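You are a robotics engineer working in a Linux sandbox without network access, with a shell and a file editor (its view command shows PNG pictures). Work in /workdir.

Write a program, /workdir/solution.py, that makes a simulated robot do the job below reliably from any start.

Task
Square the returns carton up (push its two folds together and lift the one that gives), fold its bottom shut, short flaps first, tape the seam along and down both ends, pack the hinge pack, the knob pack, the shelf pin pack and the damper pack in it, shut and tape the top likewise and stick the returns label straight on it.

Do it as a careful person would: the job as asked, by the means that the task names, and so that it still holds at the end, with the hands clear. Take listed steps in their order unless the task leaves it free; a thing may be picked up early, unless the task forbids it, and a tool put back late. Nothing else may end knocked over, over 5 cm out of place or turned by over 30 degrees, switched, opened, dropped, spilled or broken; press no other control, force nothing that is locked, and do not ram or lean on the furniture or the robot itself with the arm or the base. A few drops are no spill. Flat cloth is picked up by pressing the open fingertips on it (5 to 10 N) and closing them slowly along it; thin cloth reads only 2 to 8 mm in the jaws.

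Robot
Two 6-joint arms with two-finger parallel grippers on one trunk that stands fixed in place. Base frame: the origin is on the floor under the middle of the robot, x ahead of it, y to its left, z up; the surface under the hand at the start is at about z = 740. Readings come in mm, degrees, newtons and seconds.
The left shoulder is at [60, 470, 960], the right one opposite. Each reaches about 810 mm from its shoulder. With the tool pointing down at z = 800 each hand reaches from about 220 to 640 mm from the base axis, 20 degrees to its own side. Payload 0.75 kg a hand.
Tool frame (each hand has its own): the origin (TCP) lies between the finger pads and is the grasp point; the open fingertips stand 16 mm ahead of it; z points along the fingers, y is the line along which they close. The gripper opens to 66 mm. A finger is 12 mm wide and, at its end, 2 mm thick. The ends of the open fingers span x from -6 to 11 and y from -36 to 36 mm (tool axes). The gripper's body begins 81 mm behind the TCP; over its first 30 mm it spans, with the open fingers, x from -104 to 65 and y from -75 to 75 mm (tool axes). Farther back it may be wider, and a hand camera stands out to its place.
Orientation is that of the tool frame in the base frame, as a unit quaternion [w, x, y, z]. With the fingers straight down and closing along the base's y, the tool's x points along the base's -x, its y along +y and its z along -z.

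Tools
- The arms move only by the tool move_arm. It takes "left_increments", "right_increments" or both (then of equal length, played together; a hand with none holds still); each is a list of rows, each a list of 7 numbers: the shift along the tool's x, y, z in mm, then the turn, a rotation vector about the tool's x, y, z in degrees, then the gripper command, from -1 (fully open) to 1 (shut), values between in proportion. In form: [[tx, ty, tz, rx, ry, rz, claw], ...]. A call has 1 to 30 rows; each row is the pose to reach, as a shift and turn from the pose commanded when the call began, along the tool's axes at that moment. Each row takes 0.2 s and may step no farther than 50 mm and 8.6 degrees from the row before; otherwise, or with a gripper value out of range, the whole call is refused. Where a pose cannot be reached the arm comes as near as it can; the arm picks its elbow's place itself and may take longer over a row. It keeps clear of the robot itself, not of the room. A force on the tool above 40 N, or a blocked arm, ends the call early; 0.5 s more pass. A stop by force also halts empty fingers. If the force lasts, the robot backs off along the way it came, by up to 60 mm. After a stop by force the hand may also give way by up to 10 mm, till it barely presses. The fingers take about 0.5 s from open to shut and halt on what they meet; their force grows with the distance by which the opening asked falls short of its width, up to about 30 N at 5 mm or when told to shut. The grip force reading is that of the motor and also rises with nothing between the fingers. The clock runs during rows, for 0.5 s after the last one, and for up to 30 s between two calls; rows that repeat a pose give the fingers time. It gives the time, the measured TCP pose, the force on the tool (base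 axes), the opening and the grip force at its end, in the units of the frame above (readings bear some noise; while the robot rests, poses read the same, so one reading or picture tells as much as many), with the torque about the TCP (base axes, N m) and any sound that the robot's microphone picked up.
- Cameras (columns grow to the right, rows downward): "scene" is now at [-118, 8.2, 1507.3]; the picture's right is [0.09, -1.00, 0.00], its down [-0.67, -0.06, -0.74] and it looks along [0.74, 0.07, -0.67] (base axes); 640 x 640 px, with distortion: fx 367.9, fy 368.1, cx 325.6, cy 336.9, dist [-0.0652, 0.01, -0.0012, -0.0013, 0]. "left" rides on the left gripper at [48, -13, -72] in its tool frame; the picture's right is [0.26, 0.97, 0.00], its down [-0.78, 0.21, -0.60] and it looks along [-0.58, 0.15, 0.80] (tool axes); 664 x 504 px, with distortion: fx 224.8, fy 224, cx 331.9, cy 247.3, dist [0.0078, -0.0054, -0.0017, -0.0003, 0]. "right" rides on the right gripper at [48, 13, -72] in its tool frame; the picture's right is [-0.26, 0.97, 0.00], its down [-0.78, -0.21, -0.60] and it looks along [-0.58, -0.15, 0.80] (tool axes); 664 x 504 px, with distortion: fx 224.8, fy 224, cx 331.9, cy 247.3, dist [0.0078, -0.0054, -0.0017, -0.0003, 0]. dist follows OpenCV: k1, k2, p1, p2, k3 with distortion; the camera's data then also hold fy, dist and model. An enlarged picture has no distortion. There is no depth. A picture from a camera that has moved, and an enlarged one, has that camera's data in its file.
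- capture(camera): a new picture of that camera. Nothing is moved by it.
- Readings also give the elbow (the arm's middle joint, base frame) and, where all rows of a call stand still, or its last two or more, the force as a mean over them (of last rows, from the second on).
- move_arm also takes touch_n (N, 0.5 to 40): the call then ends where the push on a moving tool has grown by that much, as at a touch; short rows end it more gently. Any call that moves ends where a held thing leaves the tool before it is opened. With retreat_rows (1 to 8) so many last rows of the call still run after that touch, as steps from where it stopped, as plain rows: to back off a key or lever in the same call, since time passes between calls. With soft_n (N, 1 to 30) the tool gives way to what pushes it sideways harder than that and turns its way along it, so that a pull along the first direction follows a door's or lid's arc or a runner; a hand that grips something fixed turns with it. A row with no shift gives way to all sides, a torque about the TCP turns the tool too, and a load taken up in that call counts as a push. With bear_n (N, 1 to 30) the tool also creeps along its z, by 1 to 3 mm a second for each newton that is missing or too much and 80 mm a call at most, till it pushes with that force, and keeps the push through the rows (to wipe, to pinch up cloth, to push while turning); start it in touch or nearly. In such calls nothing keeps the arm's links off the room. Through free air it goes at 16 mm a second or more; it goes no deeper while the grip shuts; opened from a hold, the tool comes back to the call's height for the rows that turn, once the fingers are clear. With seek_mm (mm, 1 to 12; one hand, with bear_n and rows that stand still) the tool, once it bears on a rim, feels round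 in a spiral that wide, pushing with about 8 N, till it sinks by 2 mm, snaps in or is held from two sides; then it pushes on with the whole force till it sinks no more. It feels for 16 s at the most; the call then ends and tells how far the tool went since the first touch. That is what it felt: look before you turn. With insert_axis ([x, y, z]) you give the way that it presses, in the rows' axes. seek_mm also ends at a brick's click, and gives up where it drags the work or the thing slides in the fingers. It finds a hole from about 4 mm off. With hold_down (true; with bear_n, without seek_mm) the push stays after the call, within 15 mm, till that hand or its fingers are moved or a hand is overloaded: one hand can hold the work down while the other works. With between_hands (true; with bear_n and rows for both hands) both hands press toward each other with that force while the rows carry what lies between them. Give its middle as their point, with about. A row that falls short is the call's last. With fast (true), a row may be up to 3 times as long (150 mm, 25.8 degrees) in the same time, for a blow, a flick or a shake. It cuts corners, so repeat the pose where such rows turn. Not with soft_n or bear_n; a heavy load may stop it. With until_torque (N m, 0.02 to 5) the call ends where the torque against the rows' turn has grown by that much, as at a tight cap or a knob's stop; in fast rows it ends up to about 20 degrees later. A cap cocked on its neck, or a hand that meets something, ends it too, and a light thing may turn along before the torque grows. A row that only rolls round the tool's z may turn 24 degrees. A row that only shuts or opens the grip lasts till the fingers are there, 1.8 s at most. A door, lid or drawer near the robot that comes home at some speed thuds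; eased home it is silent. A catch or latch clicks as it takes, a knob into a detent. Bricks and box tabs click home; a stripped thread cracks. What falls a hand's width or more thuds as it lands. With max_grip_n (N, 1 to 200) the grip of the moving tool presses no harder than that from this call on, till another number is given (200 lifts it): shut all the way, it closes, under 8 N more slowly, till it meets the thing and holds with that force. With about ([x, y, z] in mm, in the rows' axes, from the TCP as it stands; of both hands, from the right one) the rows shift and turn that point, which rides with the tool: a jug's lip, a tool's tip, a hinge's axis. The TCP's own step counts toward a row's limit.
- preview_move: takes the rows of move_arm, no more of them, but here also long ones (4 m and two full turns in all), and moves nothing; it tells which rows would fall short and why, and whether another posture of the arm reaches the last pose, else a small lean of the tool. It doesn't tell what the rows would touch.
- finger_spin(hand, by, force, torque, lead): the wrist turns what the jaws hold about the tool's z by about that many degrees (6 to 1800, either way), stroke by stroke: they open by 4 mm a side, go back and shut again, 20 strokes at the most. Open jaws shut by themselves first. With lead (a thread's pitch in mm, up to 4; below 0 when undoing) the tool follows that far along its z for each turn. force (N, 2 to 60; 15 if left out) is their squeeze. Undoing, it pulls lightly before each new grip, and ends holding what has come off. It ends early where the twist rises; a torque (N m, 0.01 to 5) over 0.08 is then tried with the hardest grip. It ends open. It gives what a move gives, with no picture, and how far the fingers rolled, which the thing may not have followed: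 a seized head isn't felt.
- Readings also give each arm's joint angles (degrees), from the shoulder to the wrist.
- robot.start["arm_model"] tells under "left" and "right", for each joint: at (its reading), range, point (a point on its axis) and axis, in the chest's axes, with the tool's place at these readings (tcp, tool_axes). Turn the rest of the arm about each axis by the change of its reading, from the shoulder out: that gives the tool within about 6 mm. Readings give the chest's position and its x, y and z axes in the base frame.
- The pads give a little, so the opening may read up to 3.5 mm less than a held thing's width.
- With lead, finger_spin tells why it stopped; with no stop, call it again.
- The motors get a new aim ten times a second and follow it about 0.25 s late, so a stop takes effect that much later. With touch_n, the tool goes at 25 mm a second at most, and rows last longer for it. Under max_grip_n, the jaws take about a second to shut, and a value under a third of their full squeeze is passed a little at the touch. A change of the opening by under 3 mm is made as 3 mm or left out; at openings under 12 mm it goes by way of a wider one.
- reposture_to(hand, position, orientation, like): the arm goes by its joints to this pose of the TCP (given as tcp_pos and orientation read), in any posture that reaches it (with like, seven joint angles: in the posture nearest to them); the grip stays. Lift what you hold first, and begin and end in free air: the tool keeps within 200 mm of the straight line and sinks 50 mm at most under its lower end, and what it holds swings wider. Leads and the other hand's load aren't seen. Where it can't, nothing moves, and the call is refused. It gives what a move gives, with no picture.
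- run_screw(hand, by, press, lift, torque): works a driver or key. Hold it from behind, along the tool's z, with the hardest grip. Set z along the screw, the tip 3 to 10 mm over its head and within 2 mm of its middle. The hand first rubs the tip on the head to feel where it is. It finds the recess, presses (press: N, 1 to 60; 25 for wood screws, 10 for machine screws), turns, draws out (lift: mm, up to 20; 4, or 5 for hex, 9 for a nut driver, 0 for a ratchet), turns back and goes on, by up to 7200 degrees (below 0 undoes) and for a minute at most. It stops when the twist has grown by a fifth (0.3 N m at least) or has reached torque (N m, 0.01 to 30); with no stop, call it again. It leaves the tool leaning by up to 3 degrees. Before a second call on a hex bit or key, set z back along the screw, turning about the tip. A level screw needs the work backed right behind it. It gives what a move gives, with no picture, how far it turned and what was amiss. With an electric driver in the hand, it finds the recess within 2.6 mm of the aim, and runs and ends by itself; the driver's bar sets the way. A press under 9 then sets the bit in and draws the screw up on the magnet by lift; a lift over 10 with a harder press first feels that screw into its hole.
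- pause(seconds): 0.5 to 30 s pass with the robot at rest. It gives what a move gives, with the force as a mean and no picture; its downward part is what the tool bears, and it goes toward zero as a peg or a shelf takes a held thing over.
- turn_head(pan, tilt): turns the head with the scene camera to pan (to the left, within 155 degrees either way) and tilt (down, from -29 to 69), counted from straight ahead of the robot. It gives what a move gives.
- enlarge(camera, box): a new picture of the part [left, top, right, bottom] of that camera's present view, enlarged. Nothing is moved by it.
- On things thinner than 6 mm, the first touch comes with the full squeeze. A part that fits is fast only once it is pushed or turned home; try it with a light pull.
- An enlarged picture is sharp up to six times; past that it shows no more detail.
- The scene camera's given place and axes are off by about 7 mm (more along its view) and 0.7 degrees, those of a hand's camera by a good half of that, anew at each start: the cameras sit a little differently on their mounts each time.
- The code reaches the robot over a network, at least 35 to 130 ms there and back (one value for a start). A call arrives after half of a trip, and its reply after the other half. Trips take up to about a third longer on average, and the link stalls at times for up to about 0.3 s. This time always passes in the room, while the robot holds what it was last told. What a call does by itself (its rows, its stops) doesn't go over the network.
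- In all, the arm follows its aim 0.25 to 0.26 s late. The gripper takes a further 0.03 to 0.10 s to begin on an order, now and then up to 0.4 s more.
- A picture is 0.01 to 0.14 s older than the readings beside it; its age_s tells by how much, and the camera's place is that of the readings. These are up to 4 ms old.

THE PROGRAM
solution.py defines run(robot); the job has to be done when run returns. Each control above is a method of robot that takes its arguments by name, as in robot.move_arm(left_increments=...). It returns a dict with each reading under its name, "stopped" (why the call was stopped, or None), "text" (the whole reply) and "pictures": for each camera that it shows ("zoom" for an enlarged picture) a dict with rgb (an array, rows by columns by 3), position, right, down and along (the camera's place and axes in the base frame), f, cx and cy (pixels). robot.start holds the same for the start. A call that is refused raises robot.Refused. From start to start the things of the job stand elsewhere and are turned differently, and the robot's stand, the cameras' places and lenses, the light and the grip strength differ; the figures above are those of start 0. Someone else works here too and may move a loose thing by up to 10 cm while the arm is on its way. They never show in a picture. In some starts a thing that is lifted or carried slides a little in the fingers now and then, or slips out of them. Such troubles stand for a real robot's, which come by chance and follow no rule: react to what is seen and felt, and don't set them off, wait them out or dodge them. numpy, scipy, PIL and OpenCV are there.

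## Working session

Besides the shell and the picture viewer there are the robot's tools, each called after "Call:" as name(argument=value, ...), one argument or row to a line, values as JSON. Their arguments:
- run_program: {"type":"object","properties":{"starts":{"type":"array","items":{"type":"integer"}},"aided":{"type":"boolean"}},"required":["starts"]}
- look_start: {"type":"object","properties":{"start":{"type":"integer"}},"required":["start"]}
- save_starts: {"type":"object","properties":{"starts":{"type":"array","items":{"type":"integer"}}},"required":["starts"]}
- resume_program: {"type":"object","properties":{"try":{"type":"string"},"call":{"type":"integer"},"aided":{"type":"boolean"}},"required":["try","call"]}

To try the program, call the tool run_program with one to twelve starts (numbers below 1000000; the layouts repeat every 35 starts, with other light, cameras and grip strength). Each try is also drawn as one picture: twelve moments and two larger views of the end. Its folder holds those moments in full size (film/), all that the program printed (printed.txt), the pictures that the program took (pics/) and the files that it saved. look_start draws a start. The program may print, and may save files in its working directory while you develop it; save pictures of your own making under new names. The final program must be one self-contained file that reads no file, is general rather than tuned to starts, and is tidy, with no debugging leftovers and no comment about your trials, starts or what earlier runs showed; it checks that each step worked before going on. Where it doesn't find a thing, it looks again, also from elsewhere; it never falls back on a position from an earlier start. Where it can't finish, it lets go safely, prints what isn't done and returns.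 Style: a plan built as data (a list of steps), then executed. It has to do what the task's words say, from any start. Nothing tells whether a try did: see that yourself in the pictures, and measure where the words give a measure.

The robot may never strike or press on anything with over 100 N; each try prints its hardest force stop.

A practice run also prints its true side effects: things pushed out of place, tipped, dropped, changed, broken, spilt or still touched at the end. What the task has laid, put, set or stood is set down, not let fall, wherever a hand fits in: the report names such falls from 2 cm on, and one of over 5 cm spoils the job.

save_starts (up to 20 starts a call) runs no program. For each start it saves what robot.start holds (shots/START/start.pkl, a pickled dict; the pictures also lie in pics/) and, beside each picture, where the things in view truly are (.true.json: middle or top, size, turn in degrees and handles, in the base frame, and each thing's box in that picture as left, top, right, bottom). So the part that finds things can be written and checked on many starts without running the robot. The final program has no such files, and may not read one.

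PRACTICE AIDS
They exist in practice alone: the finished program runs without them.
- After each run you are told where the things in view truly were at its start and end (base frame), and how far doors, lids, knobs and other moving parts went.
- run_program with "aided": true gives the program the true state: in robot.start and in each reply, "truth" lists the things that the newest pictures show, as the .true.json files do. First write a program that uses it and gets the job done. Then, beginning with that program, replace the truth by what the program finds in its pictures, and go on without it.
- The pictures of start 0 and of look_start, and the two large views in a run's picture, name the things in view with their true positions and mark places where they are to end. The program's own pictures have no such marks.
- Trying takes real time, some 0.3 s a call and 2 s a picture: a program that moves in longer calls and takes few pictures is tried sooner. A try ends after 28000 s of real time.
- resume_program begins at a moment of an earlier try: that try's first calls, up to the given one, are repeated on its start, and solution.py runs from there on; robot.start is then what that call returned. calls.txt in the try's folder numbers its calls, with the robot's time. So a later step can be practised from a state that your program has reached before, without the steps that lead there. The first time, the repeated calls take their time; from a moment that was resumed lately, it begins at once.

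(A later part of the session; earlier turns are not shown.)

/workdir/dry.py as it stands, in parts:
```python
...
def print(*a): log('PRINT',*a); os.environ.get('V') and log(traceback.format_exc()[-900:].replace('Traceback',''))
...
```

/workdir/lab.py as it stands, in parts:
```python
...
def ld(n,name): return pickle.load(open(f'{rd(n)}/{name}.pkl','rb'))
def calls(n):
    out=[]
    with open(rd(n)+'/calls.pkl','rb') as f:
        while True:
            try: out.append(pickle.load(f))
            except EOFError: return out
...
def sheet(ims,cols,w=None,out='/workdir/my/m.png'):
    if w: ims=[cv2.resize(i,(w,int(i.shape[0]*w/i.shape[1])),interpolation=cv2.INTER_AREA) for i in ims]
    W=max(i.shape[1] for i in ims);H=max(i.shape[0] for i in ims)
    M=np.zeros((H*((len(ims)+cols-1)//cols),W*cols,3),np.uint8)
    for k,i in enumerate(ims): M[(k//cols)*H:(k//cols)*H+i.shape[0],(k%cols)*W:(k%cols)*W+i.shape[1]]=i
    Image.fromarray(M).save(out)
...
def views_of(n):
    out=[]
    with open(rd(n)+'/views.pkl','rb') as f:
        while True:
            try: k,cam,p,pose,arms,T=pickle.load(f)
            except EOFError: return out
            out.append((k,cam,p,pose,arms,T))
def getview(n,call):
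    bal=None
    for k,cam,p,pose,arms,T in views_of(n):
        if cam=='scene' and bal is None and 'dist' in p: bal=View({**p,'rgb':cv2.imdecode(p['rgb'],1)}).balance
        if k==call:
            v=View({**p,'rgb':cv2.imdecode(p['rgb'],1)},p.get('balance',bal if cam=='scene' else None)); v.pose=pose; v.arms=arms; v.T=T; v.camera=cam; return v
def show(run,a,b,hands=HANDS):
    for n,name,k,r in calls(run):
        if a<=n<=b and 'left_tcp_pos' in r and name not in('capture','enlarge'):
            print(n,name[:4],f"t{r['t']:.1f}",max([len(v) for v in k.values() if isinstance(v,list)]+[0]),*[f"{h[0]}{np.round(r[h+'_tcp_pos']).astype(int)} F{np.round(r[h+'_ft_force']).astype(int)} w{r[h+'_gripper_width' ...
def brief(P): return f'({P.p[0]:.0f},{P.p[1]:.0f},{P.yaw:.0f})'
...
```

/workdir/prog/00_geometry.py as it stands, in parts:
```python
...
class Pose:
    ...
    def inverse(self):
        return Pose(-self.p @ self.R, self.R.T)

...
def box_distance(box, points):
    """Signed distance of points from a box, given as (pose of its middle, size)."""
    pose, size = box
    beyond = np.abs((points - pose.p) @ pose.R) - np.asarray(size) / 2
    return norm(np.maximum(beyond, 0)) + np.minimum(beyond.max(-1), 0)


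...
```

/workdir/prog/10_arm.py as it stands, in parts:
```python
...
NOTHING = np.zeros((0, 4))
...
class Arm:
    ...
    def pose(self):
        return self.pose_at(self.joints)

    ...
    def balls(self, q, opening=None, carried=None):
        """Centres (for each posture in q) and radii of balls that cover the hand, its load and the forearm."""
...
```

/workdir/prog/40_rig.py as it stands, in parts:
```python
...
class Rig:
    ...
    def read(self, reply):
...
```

```bash
cd /workdir && cat > a1.py <<'E'
exec(open('lab.py').read())
R=(61,10)
show(R,412,421)
for n,_,k,r in calls(R):
    if 412<=n<=419 and 'left_tcp_pos' in r: print(n,r['left_joint angles'],r['left_ft_torque'],r['left_elbow'])
print([ (k,cam) for k,cam,*_ in views_of(R) if 405<k<440])
n,job=ld(R,'mark_17'); print({k:brief(v) for k,v in job.places.items()},job.rig.left.error)
print({k:(v['centre'],v.get('tilt')) for k,v in getview(R,411).T.items() if 'label' in k})
print({k:(v['centre'],v.get('tilt')) for k,v in getview(R,429).T.items() if 'label' in k})
ims=[getview(R,c).rgb for c in (411,416,429)]
R=(61,2)
show(R,348,358)
print([ (k,cam) for k,cam,*_ in views_of(R) if 345<k<390])
ims+=[getview(R,c).rgb for c in [k for k,cam,*_ in views_of(R) if 345<k<390 and cam=='scene'][:3]]
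sheet(ims,3,500)
E
python3 a1.py; grep -A30 '^-17' runs/061_start2/log.txt | cut -c1-170
```

```text
412 move t911.1 3 l[ 389 -102  982] F[ 3 -3  2] w65.5 g0.1 r[ 369 -472 1121] F[ 0  0 -3] w66.0 g0.1  
413 move t916.0 21 l[ 593   30 1079] F[ 6 -7 -1] w65.5 g0.0 r[ 369 -472 1121] F[ 0  0 -3] w66.0 g0.0  
414 move t920.8 21 l[390 135 891] F[-4  1  3] w65.5 g0.1 r[ 369 -472 1121] F[ 0  0 -2] w66.0 g0.0  
415 move t926.2 24 l[391 135 891] F[-2  0  2] w65.5 g0.1 r[ 387 -205  885] F[1 0 1] w66.0 g0.0  
417 move t928.8 9 l[396 102 891] F[ 3  7 -6] w65.8 g0.6 r[ 387 -170  884] F[ 2 -6 -8] w66.0 g0.1  
418 move t931.5 13 l[417 106 867] F[ 5  0 -2] w65.5 g0.0 r[ 416 -172  869] F[2 0 1] w66.0 g0.0 stopped in row 11 (left hand): the arm was blocked (hand on something  
419 repo t932.3 7 l[418 106 866] F[ 3 -1 -2] w65.5 g0.1 r[ 415 -172  869] F[2 1 1] w66.0 g0.0  
420 repo t933.1 7 l[418 106 866] F[ 4 -1 -1] w65.5 g0.1 r[ 415 -172  869] F[ 1 -1  0] w66.0 g0.0  
421 move t934.9 6 l[416 132 923] F[ 5 -3 -2] w65.5 g0.1 r[ 415 -172  869] F[ 0  1 -1] w66.0 g0.0  
412 [54.6, 49.8, 0.0, 32.6, 19.8, 69.9, -37.3] [0.07, 0.11, -0.07] [215.1, 252.1, 1108.1]
413 [39.8, 30.5, 0.0, 71.3, -23.2, 2.3, -83.6] [-0.01, 0.07, 0.02] [216.0, 340.2, 1188.0]
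414 [21.8, 39.4, 0.0, 115.3, -71.5, -83.8, -154.4] [0.13, 0.0, 0.0] [279.1, 382.1, 1154.0]
415 [21.8, 39.4, 0.0, 115.2, -71.3, -83.8, -154.5] [0.05, -0.01, -0.05] [279.1, 382.1, 1154.0]
417 [26.3, 37.5, 0.0, 112.5, -69.5, -75.0, -150.3] [-0.17, 0.03, -0.14] [266.0, 368.1, 1162.0]
418 [33.4, 27.3, 0.0, 99.1, -128.3, -43.2, -91.1] [0.08, 0.05, -0.17] [219.0, 365.0, 1198.8]
419 [33.4, 27.3, 0.0, 99.1, -128.2, -43.1, -91.3] [-0.03, 0.14, -0.1] [219.0, 365.0, 1198.8]
[(410, 'left'), (411, 'scene'), (416, 'scene'), (428, 'scene'), (429, 'scene'), (430, 'scene'), (435, 'scene')]
{'hinge pack': '(396,13,-91)', 'knob pack': '(394,-88,-91)', 'shelf pin pack': '(396,7,-91)', 'damper pack': '(394,-86,-91)', 'tape gun': '(631,-688,12)', 'label': '(590,63,-15)'} [-0.4 -0.  -0.1 -0.7  2.5 -1.6  3.4  2.1  1.7 -0.2  0.3  0.2]
{'returns label': ([586.0, 58.0, 815.0], 0)}
{'returns label': ([586.0, 58.0, 815.0], 0)}
348 move t793.7 22 l[436 136 886] F[1 0 1] w65.5 g0.1 r[ 525 -336  906] F[-2 -1  1] w65.8 g0.1  
349 move t798.7 22 l[436 136 886] F[ 1 -1  1] w65.5 g0.1 r[ 468 -378  825] F[-4  0  1] w65.8 g0.1  
350 move t803.8 22 l[436 136 886] F[1 0 2] w65.5 g0.1 r[ 434 -246  896] F[-5  0  2] w65.8 g0.2  
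352 move t805.7 6 l[432  64 871] F[-5  3  2] w65.5 g0.0 r[ 438 -176  881] F[-4 -2  2] w65.8 g0.0  
353 move t807.7 7 l[432  56 837] F[-5  4 15] w66.1 g1.2 r[ 438 -166  847] F[-6 -5 16] w66.1 g0.2  
354 move t811.7 17 l[400  38 868] F[ 3 -3  6] w64.8 g0.0 r[ 408 -146  877] F[5 2 5] w64.8 g0.0  
355 move t815.1 10 l[399  44 853] F[0 1 4] w29.7 g0.7 r[ 407 -152  863] F[1 2 2] w28.7 g0.0 stopped in row 10 (left hand): the held thing left the tool; the comma 
356 repo t815.9 7 l[399  44 853] F[-1  2  3] w29.7 g1.0 r[ 407 -152  863] F[ 0 -1  3] w30.1 g0.1  
357 repo t816.7 7 l[399  44 854] F[-1  2  4] w29.7 g2.0 r[ 407 -151  863] F[ 1 -1  2] w30.1 g0.1  
358 move t818.5 6 l[401  79 898] F[ 5 -3 -4] w43.4 g0.1 r[ 409 -151  868] F[0 0 3] w28.3 g1.8  
[(351, 'scene'), (364, 'scene'), (365, 'scene'), (368, 'scene'), (369, 'scene'), (370, 'scene'), (373, 'left'), (375, 'left'), (377, 'left'), (382, 'scene'), (387, 'scene'), (388, 'scene')]
-17 fold the short flaps of the top in #327 t732
  #328 carton (364,-48,-91) c93 [-0,-1,1,0] err(-2.2,-2.2,-0.3) c92 [0,0,1,0]
  #338 carton (365,-48,-92) c92 [-0,30,0,26] err(-1.8,-2.2,-0.5) c92 [0,33,0,33]
  #343 carton (365,-48,-93) c92 [1,30,0,27] err(-1.7,-1.8,-0.6) c92 [0,52,0,53]
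-18 fold the far long flap of the top over them #343 t771
#355 move_arm: stopped in row 10 (left hand): the held thing left the tool; the commanded pose is now the measured one
PRINT fold the far long flap of the top over them: a move ended early (stopped in row 10 (left hand): the held thing left the tool; the commanded pose is now the measured
  #364 tape gun (516,-650,10) err(-2.2,0.9,0.3)
  #377 carton (373,-46,-103) c92 [-1,38,-1,22] err(14.0,4.4,-6.4) c92 [0,83,37,89]
  #382 agree 0.66
PRINT fold the far long flap of the top over them: the carton has been moved
  #387 tape gun (516,-650,10) err(-2.2,0.8,0.2)
  #400 carton (299,-53,-59) c84 [16,42,-27,12] err(-60.2,-3.1,37.5) c92 [0,83,37,89]
PRINT fold the far long flap of the top over them: the left hand cannot work at [285.  41. 879.]
  #404 tape gun (516,-650,10) err(-2.2,0.8,0.3)
  #417 carton (298,-53,-58) c84 [16,45,-27,15] err(-61.1,-3.2,38.0) c92 [0,83,37,89]
PRINT fold the far long flap of the top over them: the left hand cannot work at [283.  40. 879.]
  #421 tape gun (516,-650,10) err(-2.2,0.8,0.3)
  #434 carton (300,-53,-59) c84 [16,45,-27,18] err(-59.9,-2.9,37.6) c92 [0,83,37,89]
GAVE UP
```

View /workdir/my/m.png

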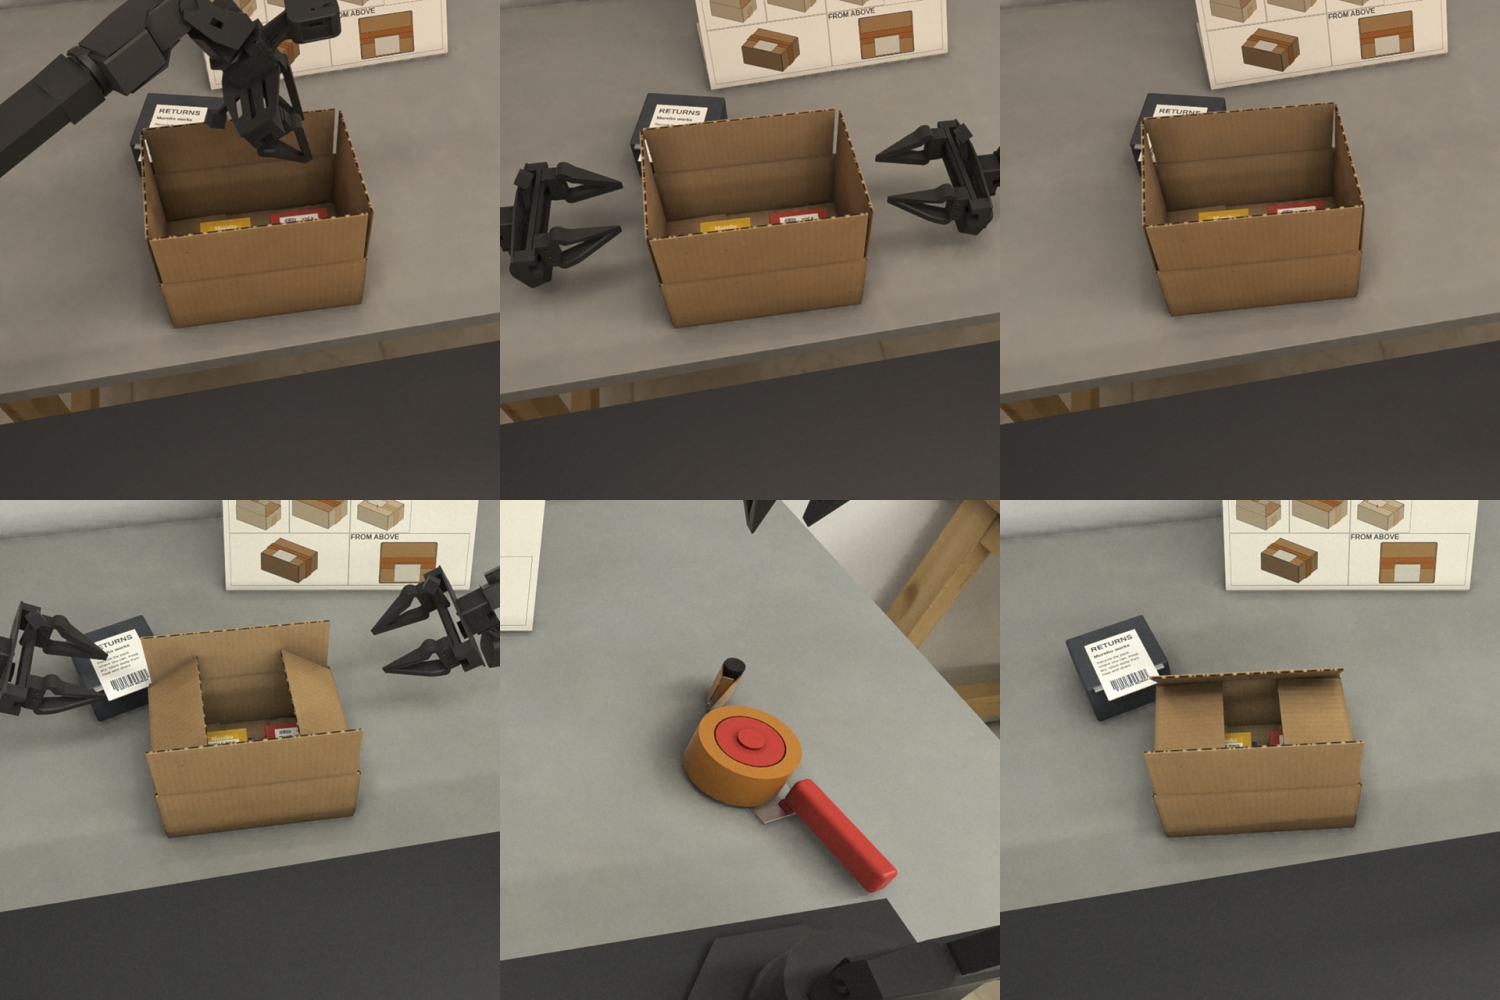

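```bash
cd /workdir && cat > a1.py <<'E'
exec(open('lab.py').read())
R=(61,10)
show(R,362,371,'left')
n,job=ld(R,'mark_13'); rig=job.rig; a=rig.left
for n,_,k,r in calls(R):
    if 364<=n<=374 and 'left_tcp_pos' in r:
        rig.read(r); c,rad=a.balls(a.joints,r['left_gripper_width'],NOTHING)
        P=job.carton.pose.inverse@a.pose
        print(n,P.p,P.R[:,2].round(2),P.R[:,0].round(2),[(k,int((box_distance(b,c[0])-rad).argmin()),int((box_distance(b,c[0])-rad).min())) for k,b in enumerate(rig.obstacles['carton']) if k%3==1],[ (t['name'][15:21],t['now']) for t in r.get('truth',[]) if 'top flap' in t['name']])
R=(61,1)
show(R,415,424,'right')
print([ (k,cam) for k,cam,*_ in views_of(R) if 415<k<445])
E
python3 a1.py; grep -B8 -A10 '^#421' runs/061_start1/log.txt | cut -c1-150; for s in 1 2 3 5 8 11 12 14; do grep -A1 '^-17' runs/061_start$s/log.txt | tail -1; done
```

```text
363 move t792.8 7 l[296 310 769] F[0 0 2] w65.8 g0.1  
364 move t794.4 3 l[296 309 769] F[0 2 2] w54.1 g14.1  
365 move t796.0 5 l[295 309 829] F[-1  0 -5] w54.1 g13.4  
366 move t800.5 19 l[390 126 984] F[-4  5 -3] w54.1 g13.7  
367 move t804.9 19 l[390 -15 982] F[-5  8 -4] w54.1 g14.0  
368 move t807.9 12 l[390 -13 779] F[0 0 1] w54.1 g14.1  
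369 move t809.3 3 l[390 -13 778] F[-4  4  2] w66.0 g0.1  
370 move t811.7 9 l[390 -14 981] F[-6  9 -3] w66.0 g0.0  
364 [-351.2 -103.2  -22.4] [-0.1 -0.  -1. ] [ 1.   0.  -0.1] [(1, 20, 162), (4, 20, 398), (7, 15, 225), (10, 20, 155)] [('left t', 1.2), ('back t', 0.2), ('right ', -1.3), ('front ', 3.5)]
365 [-351.3 -104.2   37.7] [-0.1 -0.  -1. ] [ 1.   0.  -0.1] [(1, 20, 162), (4, 20, 401), (7, 15, 224), (10, 20, 157)] [('left t', 1.2), ('back t', 0.2), ('right ', -1.3), ('front ', 3.5)]
366 [-171.6   -5.   192. ] [ 0.   0.1 -1. ] [ 0.  -1.  -0.1] [(1, 0, 91), (4, 3, 259), (7, 0, 96), (10, 0, 48)] [('left t', 1.2), ('front ', 3.5), ('back t', 0.2), ('right ', -1.3)]
367 [-30.5  -1.  189.2] [ 0.1 -0.  -1. ] [-1.   0.  -0.1] [(1, 0, 66), (4, 5, 156), (7, 5, 62), (10, 0, 90)] [('front ', 3.5), ('back t', 0.2), ('left t', 1.2), ('right ', -1.3)]
368 [-31.3  -2.7 -13.5] [ 0.1 -0.  -1. ] [-1.   0.  -0.1] [(1, 10, 13), (4, 21, 61), (7, 19, 15), (10, 20, 12)] [('left t', 1.2), ('back t', 0.2), ('front ', 3.5)]
369 [-31.9  -3.1 -14. ] [ 0.1 -0.  -1. ] [-1.   0.  -0.1] [(1, 10, 13), (4, 21, 61), (7, 19, 15), (10, 20, 12)] [('left t', 1.2), ('back t', 0.2), ('front ', 3.5)]
370 [-32.1  -1.4 188.6] [ 0.1 -0.  -1. ] [-1.   0.  -0.1] [(1, 0, 61), (4, 5, 157), (7, 5, 58), (10, 0, 89)] [('front ', 3.5), ('back t', 0.2), ('left t', 1.2), ('right ', -1.3)]
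373 [-168.1   22.2  216.9] [-0.1  0.1 -1. ] [-0.1 -1.  -0.1] [(1, 0, 121), (4, 3, 251), (7, 0, 86), (10, 0, 65)] [('left t', 1.2), ('front ', 3.5), ('back t', 0.2), ('right ', -1.3)]
374 [-340.6  -11.    37.2] [-0.5 -0.  -0.8] [ 0.8  0.  -0.5] [(1, 25, 118), (4, 25, 325), (7, 25, 121), (10, 25, 94)] [('left t', 1.2), ('front ', 3.5), ('back t', 0.2)]
415 move t893.3 4 r[204  10 962] F[-4 10 -5] w22.1 g32.6  
416 move t894.6 4 r[214   3 971] F[-4 11 -4] w22.1 g33.8  snap
417 move t896.4 6 r[198  10 966] F[ 0 -7 -4] w22.1 g33.4  
418 move t900.0 15 r[  96 -126 1037] F[-2  5 -3] w21.8 g33.0  
419 move t901.7 6 r[  96 -126 1037] F[-2  6 -4] w21.8 g32.5  
420 move t907.8 27 r[ 378 -298 1079] F[ 5  3 -1] w21.6 g32.2  
421 move t913.4 27 r[ 437 -603  978] F[ 0  0 -1] w0.0 g25.9 stopped in row 23 (right hand): the held thing left the tool; the comm thud
422 repo t914.2 7 r[ 437 -603  978] F[0 0 0] w0.0 g26.0  
423 repo t914.9 7 r[ 437 -604  978] F[ 0  0 -2] w0.0 g25.8  
424 move t919.5 20 r[ 437 -604  978] F[ 0 -1 -2] w0.0 g25.9  
[(429, 'scene'), (430, 'scene'), (431, 'scene'), (434, 'right'), (441, 'scene'), (442, 'right'), (443, 'scene')]
#412 move_arm: heard: rip
    ~412 read -131,3,35 true -135,5,27 t93 Fz-6 F1 -7.7 w21.8 rip
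#413 move_arm: heard: rip
    ~413 read -131,2,9 true -136,5,3 t92 Fz-4 F1 -9.4 w21.8 rip
    ~414 read -129,2,8 true -138,5,-1 t92 Fz-5 F1 -8.4 w21.8 
    ~415 read -129,2,8 true -138,4,-1 t92 Fz-5 F1 -7.4 w22.1 
#416 move_arm: heard: snap
    ~416 read -130,3,8 true -139,4,-0 t92 Fz-4 F1 -7.8 w22.1 snap
#421 move_arm: heard: thud stopped in row 23 (right hand): the held thing left the tool; the commanded pose is now the measured one
PRINT tape the top: a move ended early (stopped in row 23 (right hand): the held thing left the tool; the commanded pose is now the measured one)
  #429 tape gun (544,-699,-14) err(-4.3,0.3,0.2)
  #430 carton (396,-141,-35) c92 [90,90,90,90] err(-2.1,-3.2,0.0) c92 [90,90,0,0]
  #431 tape gun (544,-700,-14) err(-4.5,0.1,0.1)
  #434 tape gun (544,-699,-14) err(-4.4,0.6,0.0)
  #442 hold [-3.1  0.2  0.2] [ 0.4  2.6 -0.4] w 21.8 err [-4.6 -0.1 -0.7] [-4.5  0.1  0.6]
  #443 carton (396,-141,-35) c92 [90,90,90,90] err(-2.1,-3.2,0.1) c92 [90,0,0,0]
    !! #450 right strain 10.1
  #452 hold [-3.4  0.5 -1.1] [-0.1  2.5 -0.3] w 21.8 err [-1.3 -4.6 -1.6] [-2.  -5.3 -1.5]
    !! #453 right strain 10.0
  #299 carton (394,-34,-90) c93 [0,-0,1,1] err(-0.3,-2.8,-0.5) c92 [0,0,1,0]
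  #328 carton (364,-48,-91) c93 [-0,-1,1,0] err(-2.2,-2.2,-0.3) c92 [0,0,1,0]
  #332 carton (388,-36,-90) c93 [-0,-0,1,0] err(1.3,2.1,0.2) c92 [0,0,1,0]
  #422 carton (389,-34,-91) c93 [2,-1,1,2] err(2.7,2.4,-0.7) c92 [0,0,1,-0]
  #345 carton (401,-32,-89) c92 [2,0,1,-0] err(1.9,-4.5,-0.0) c92 [0,0,1,0]
  #305 carton (379,-38,-92) c93 [2,-1,2,3] err(-5.1,-0.5,-0.9) c92 [0,0,1,0]
  #287 carton (393,-35,-91) c92 [-2,-0,1,0] err(3.3,0.3,-0.2) c92 [0,0,1,0]
```

```bash
cd /workdir && grep -n 'tape gun (\|^-10\|^-22\|PRINT tape' runs/061_start5/log.txt | cut -c1-150; for s in 1 3 11 12 14; do grep 'tape gun (' runs/061_start$s/log.txt | awk '{printf "%s ", $4}'; echo; done; grep -A12 '^-23' runs/061_start3/log.txt | cut -c1-150
```

```text
7:  #40 tape gun (616,-734,11) err(-5.8,16.3,0.6)?
56:-10 tape the bottom #222 t492
57:  #223 tape gun (616,-732,12) err(-6.4,18.8,1.5)?
58:  #226 tape gun (625,-745,10) err(3.2,5.5,0.2)
102:  #328 tape gun (618,-734,11) err(-6.9,18.4,1.1)?
112:  #347 tape gun (618,-734,11) err(-6.9,18.4,1.1)?
122:  #367 tape gun (618,-734,11) err(-7.0,18.5,1.1)?
149:-22 tape the top #490 t1038
150:  #491 tape gun (446,-591,147) err(-178.8,161.8,-42.5)?
151:PRINT tape the top: the right hand cannot work at [ 587. -718.  763.]
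152:  #497 tape gun (618,-734,11) err(-6.9,18.5,1.1)?
154:  #499 tape gun (618,-734,11) err(-6.9,18.5,1.1)?
155:  #502 tape gun (628,-746,10) err(2.9,6.2,0.3)
(617,-601,10) (617,-601,10) (617,-602,10) (612,-602,10) (612,-603,9) (544,-699,-14) (544,-700,-14) (544,-699,-14) 
(577,-644,11) (577,-645,11) (575,-647,10) (572,-646,11) (570,-648,10) 
(627,-711,10) (627,-713,10) (621,-698,11) (625,-706,12) (618,-691,13) 
(559,-643,10) (559,-643,10) (559,-655,9) (555,-648,9) (554,-661,7) 
(576,-599,10) (576,-599,10) (575,-598,10) (572,-597,11) (571,-595,11) 
-23 stick the label on #463 t1044
  #466 label (548,155,5) err(0.7,3.7,0.2)
  #467 carton (393,-141,-34) c92 [90,90,90,90] err(1.3,1.6,0.9) c92 [90,90,0,0]
  #470 label err(0.2,-0.2,0.1) true err(0.9,3.5,0.3)
  #476 label err(-1.1,2.2,1.5) true err(-3.5,3.4,0.3)
  #488 label err(1.9,-1.5,1.1) true err(0.5,0.7,-0.1)
  #499 carton (393,-142,-36) c92 [90,90,90,90] err(0.7,3.0,-0.4) c92 [90,90,90,90]
-24 take the hands away #499 t1130
END #502 t1138
```

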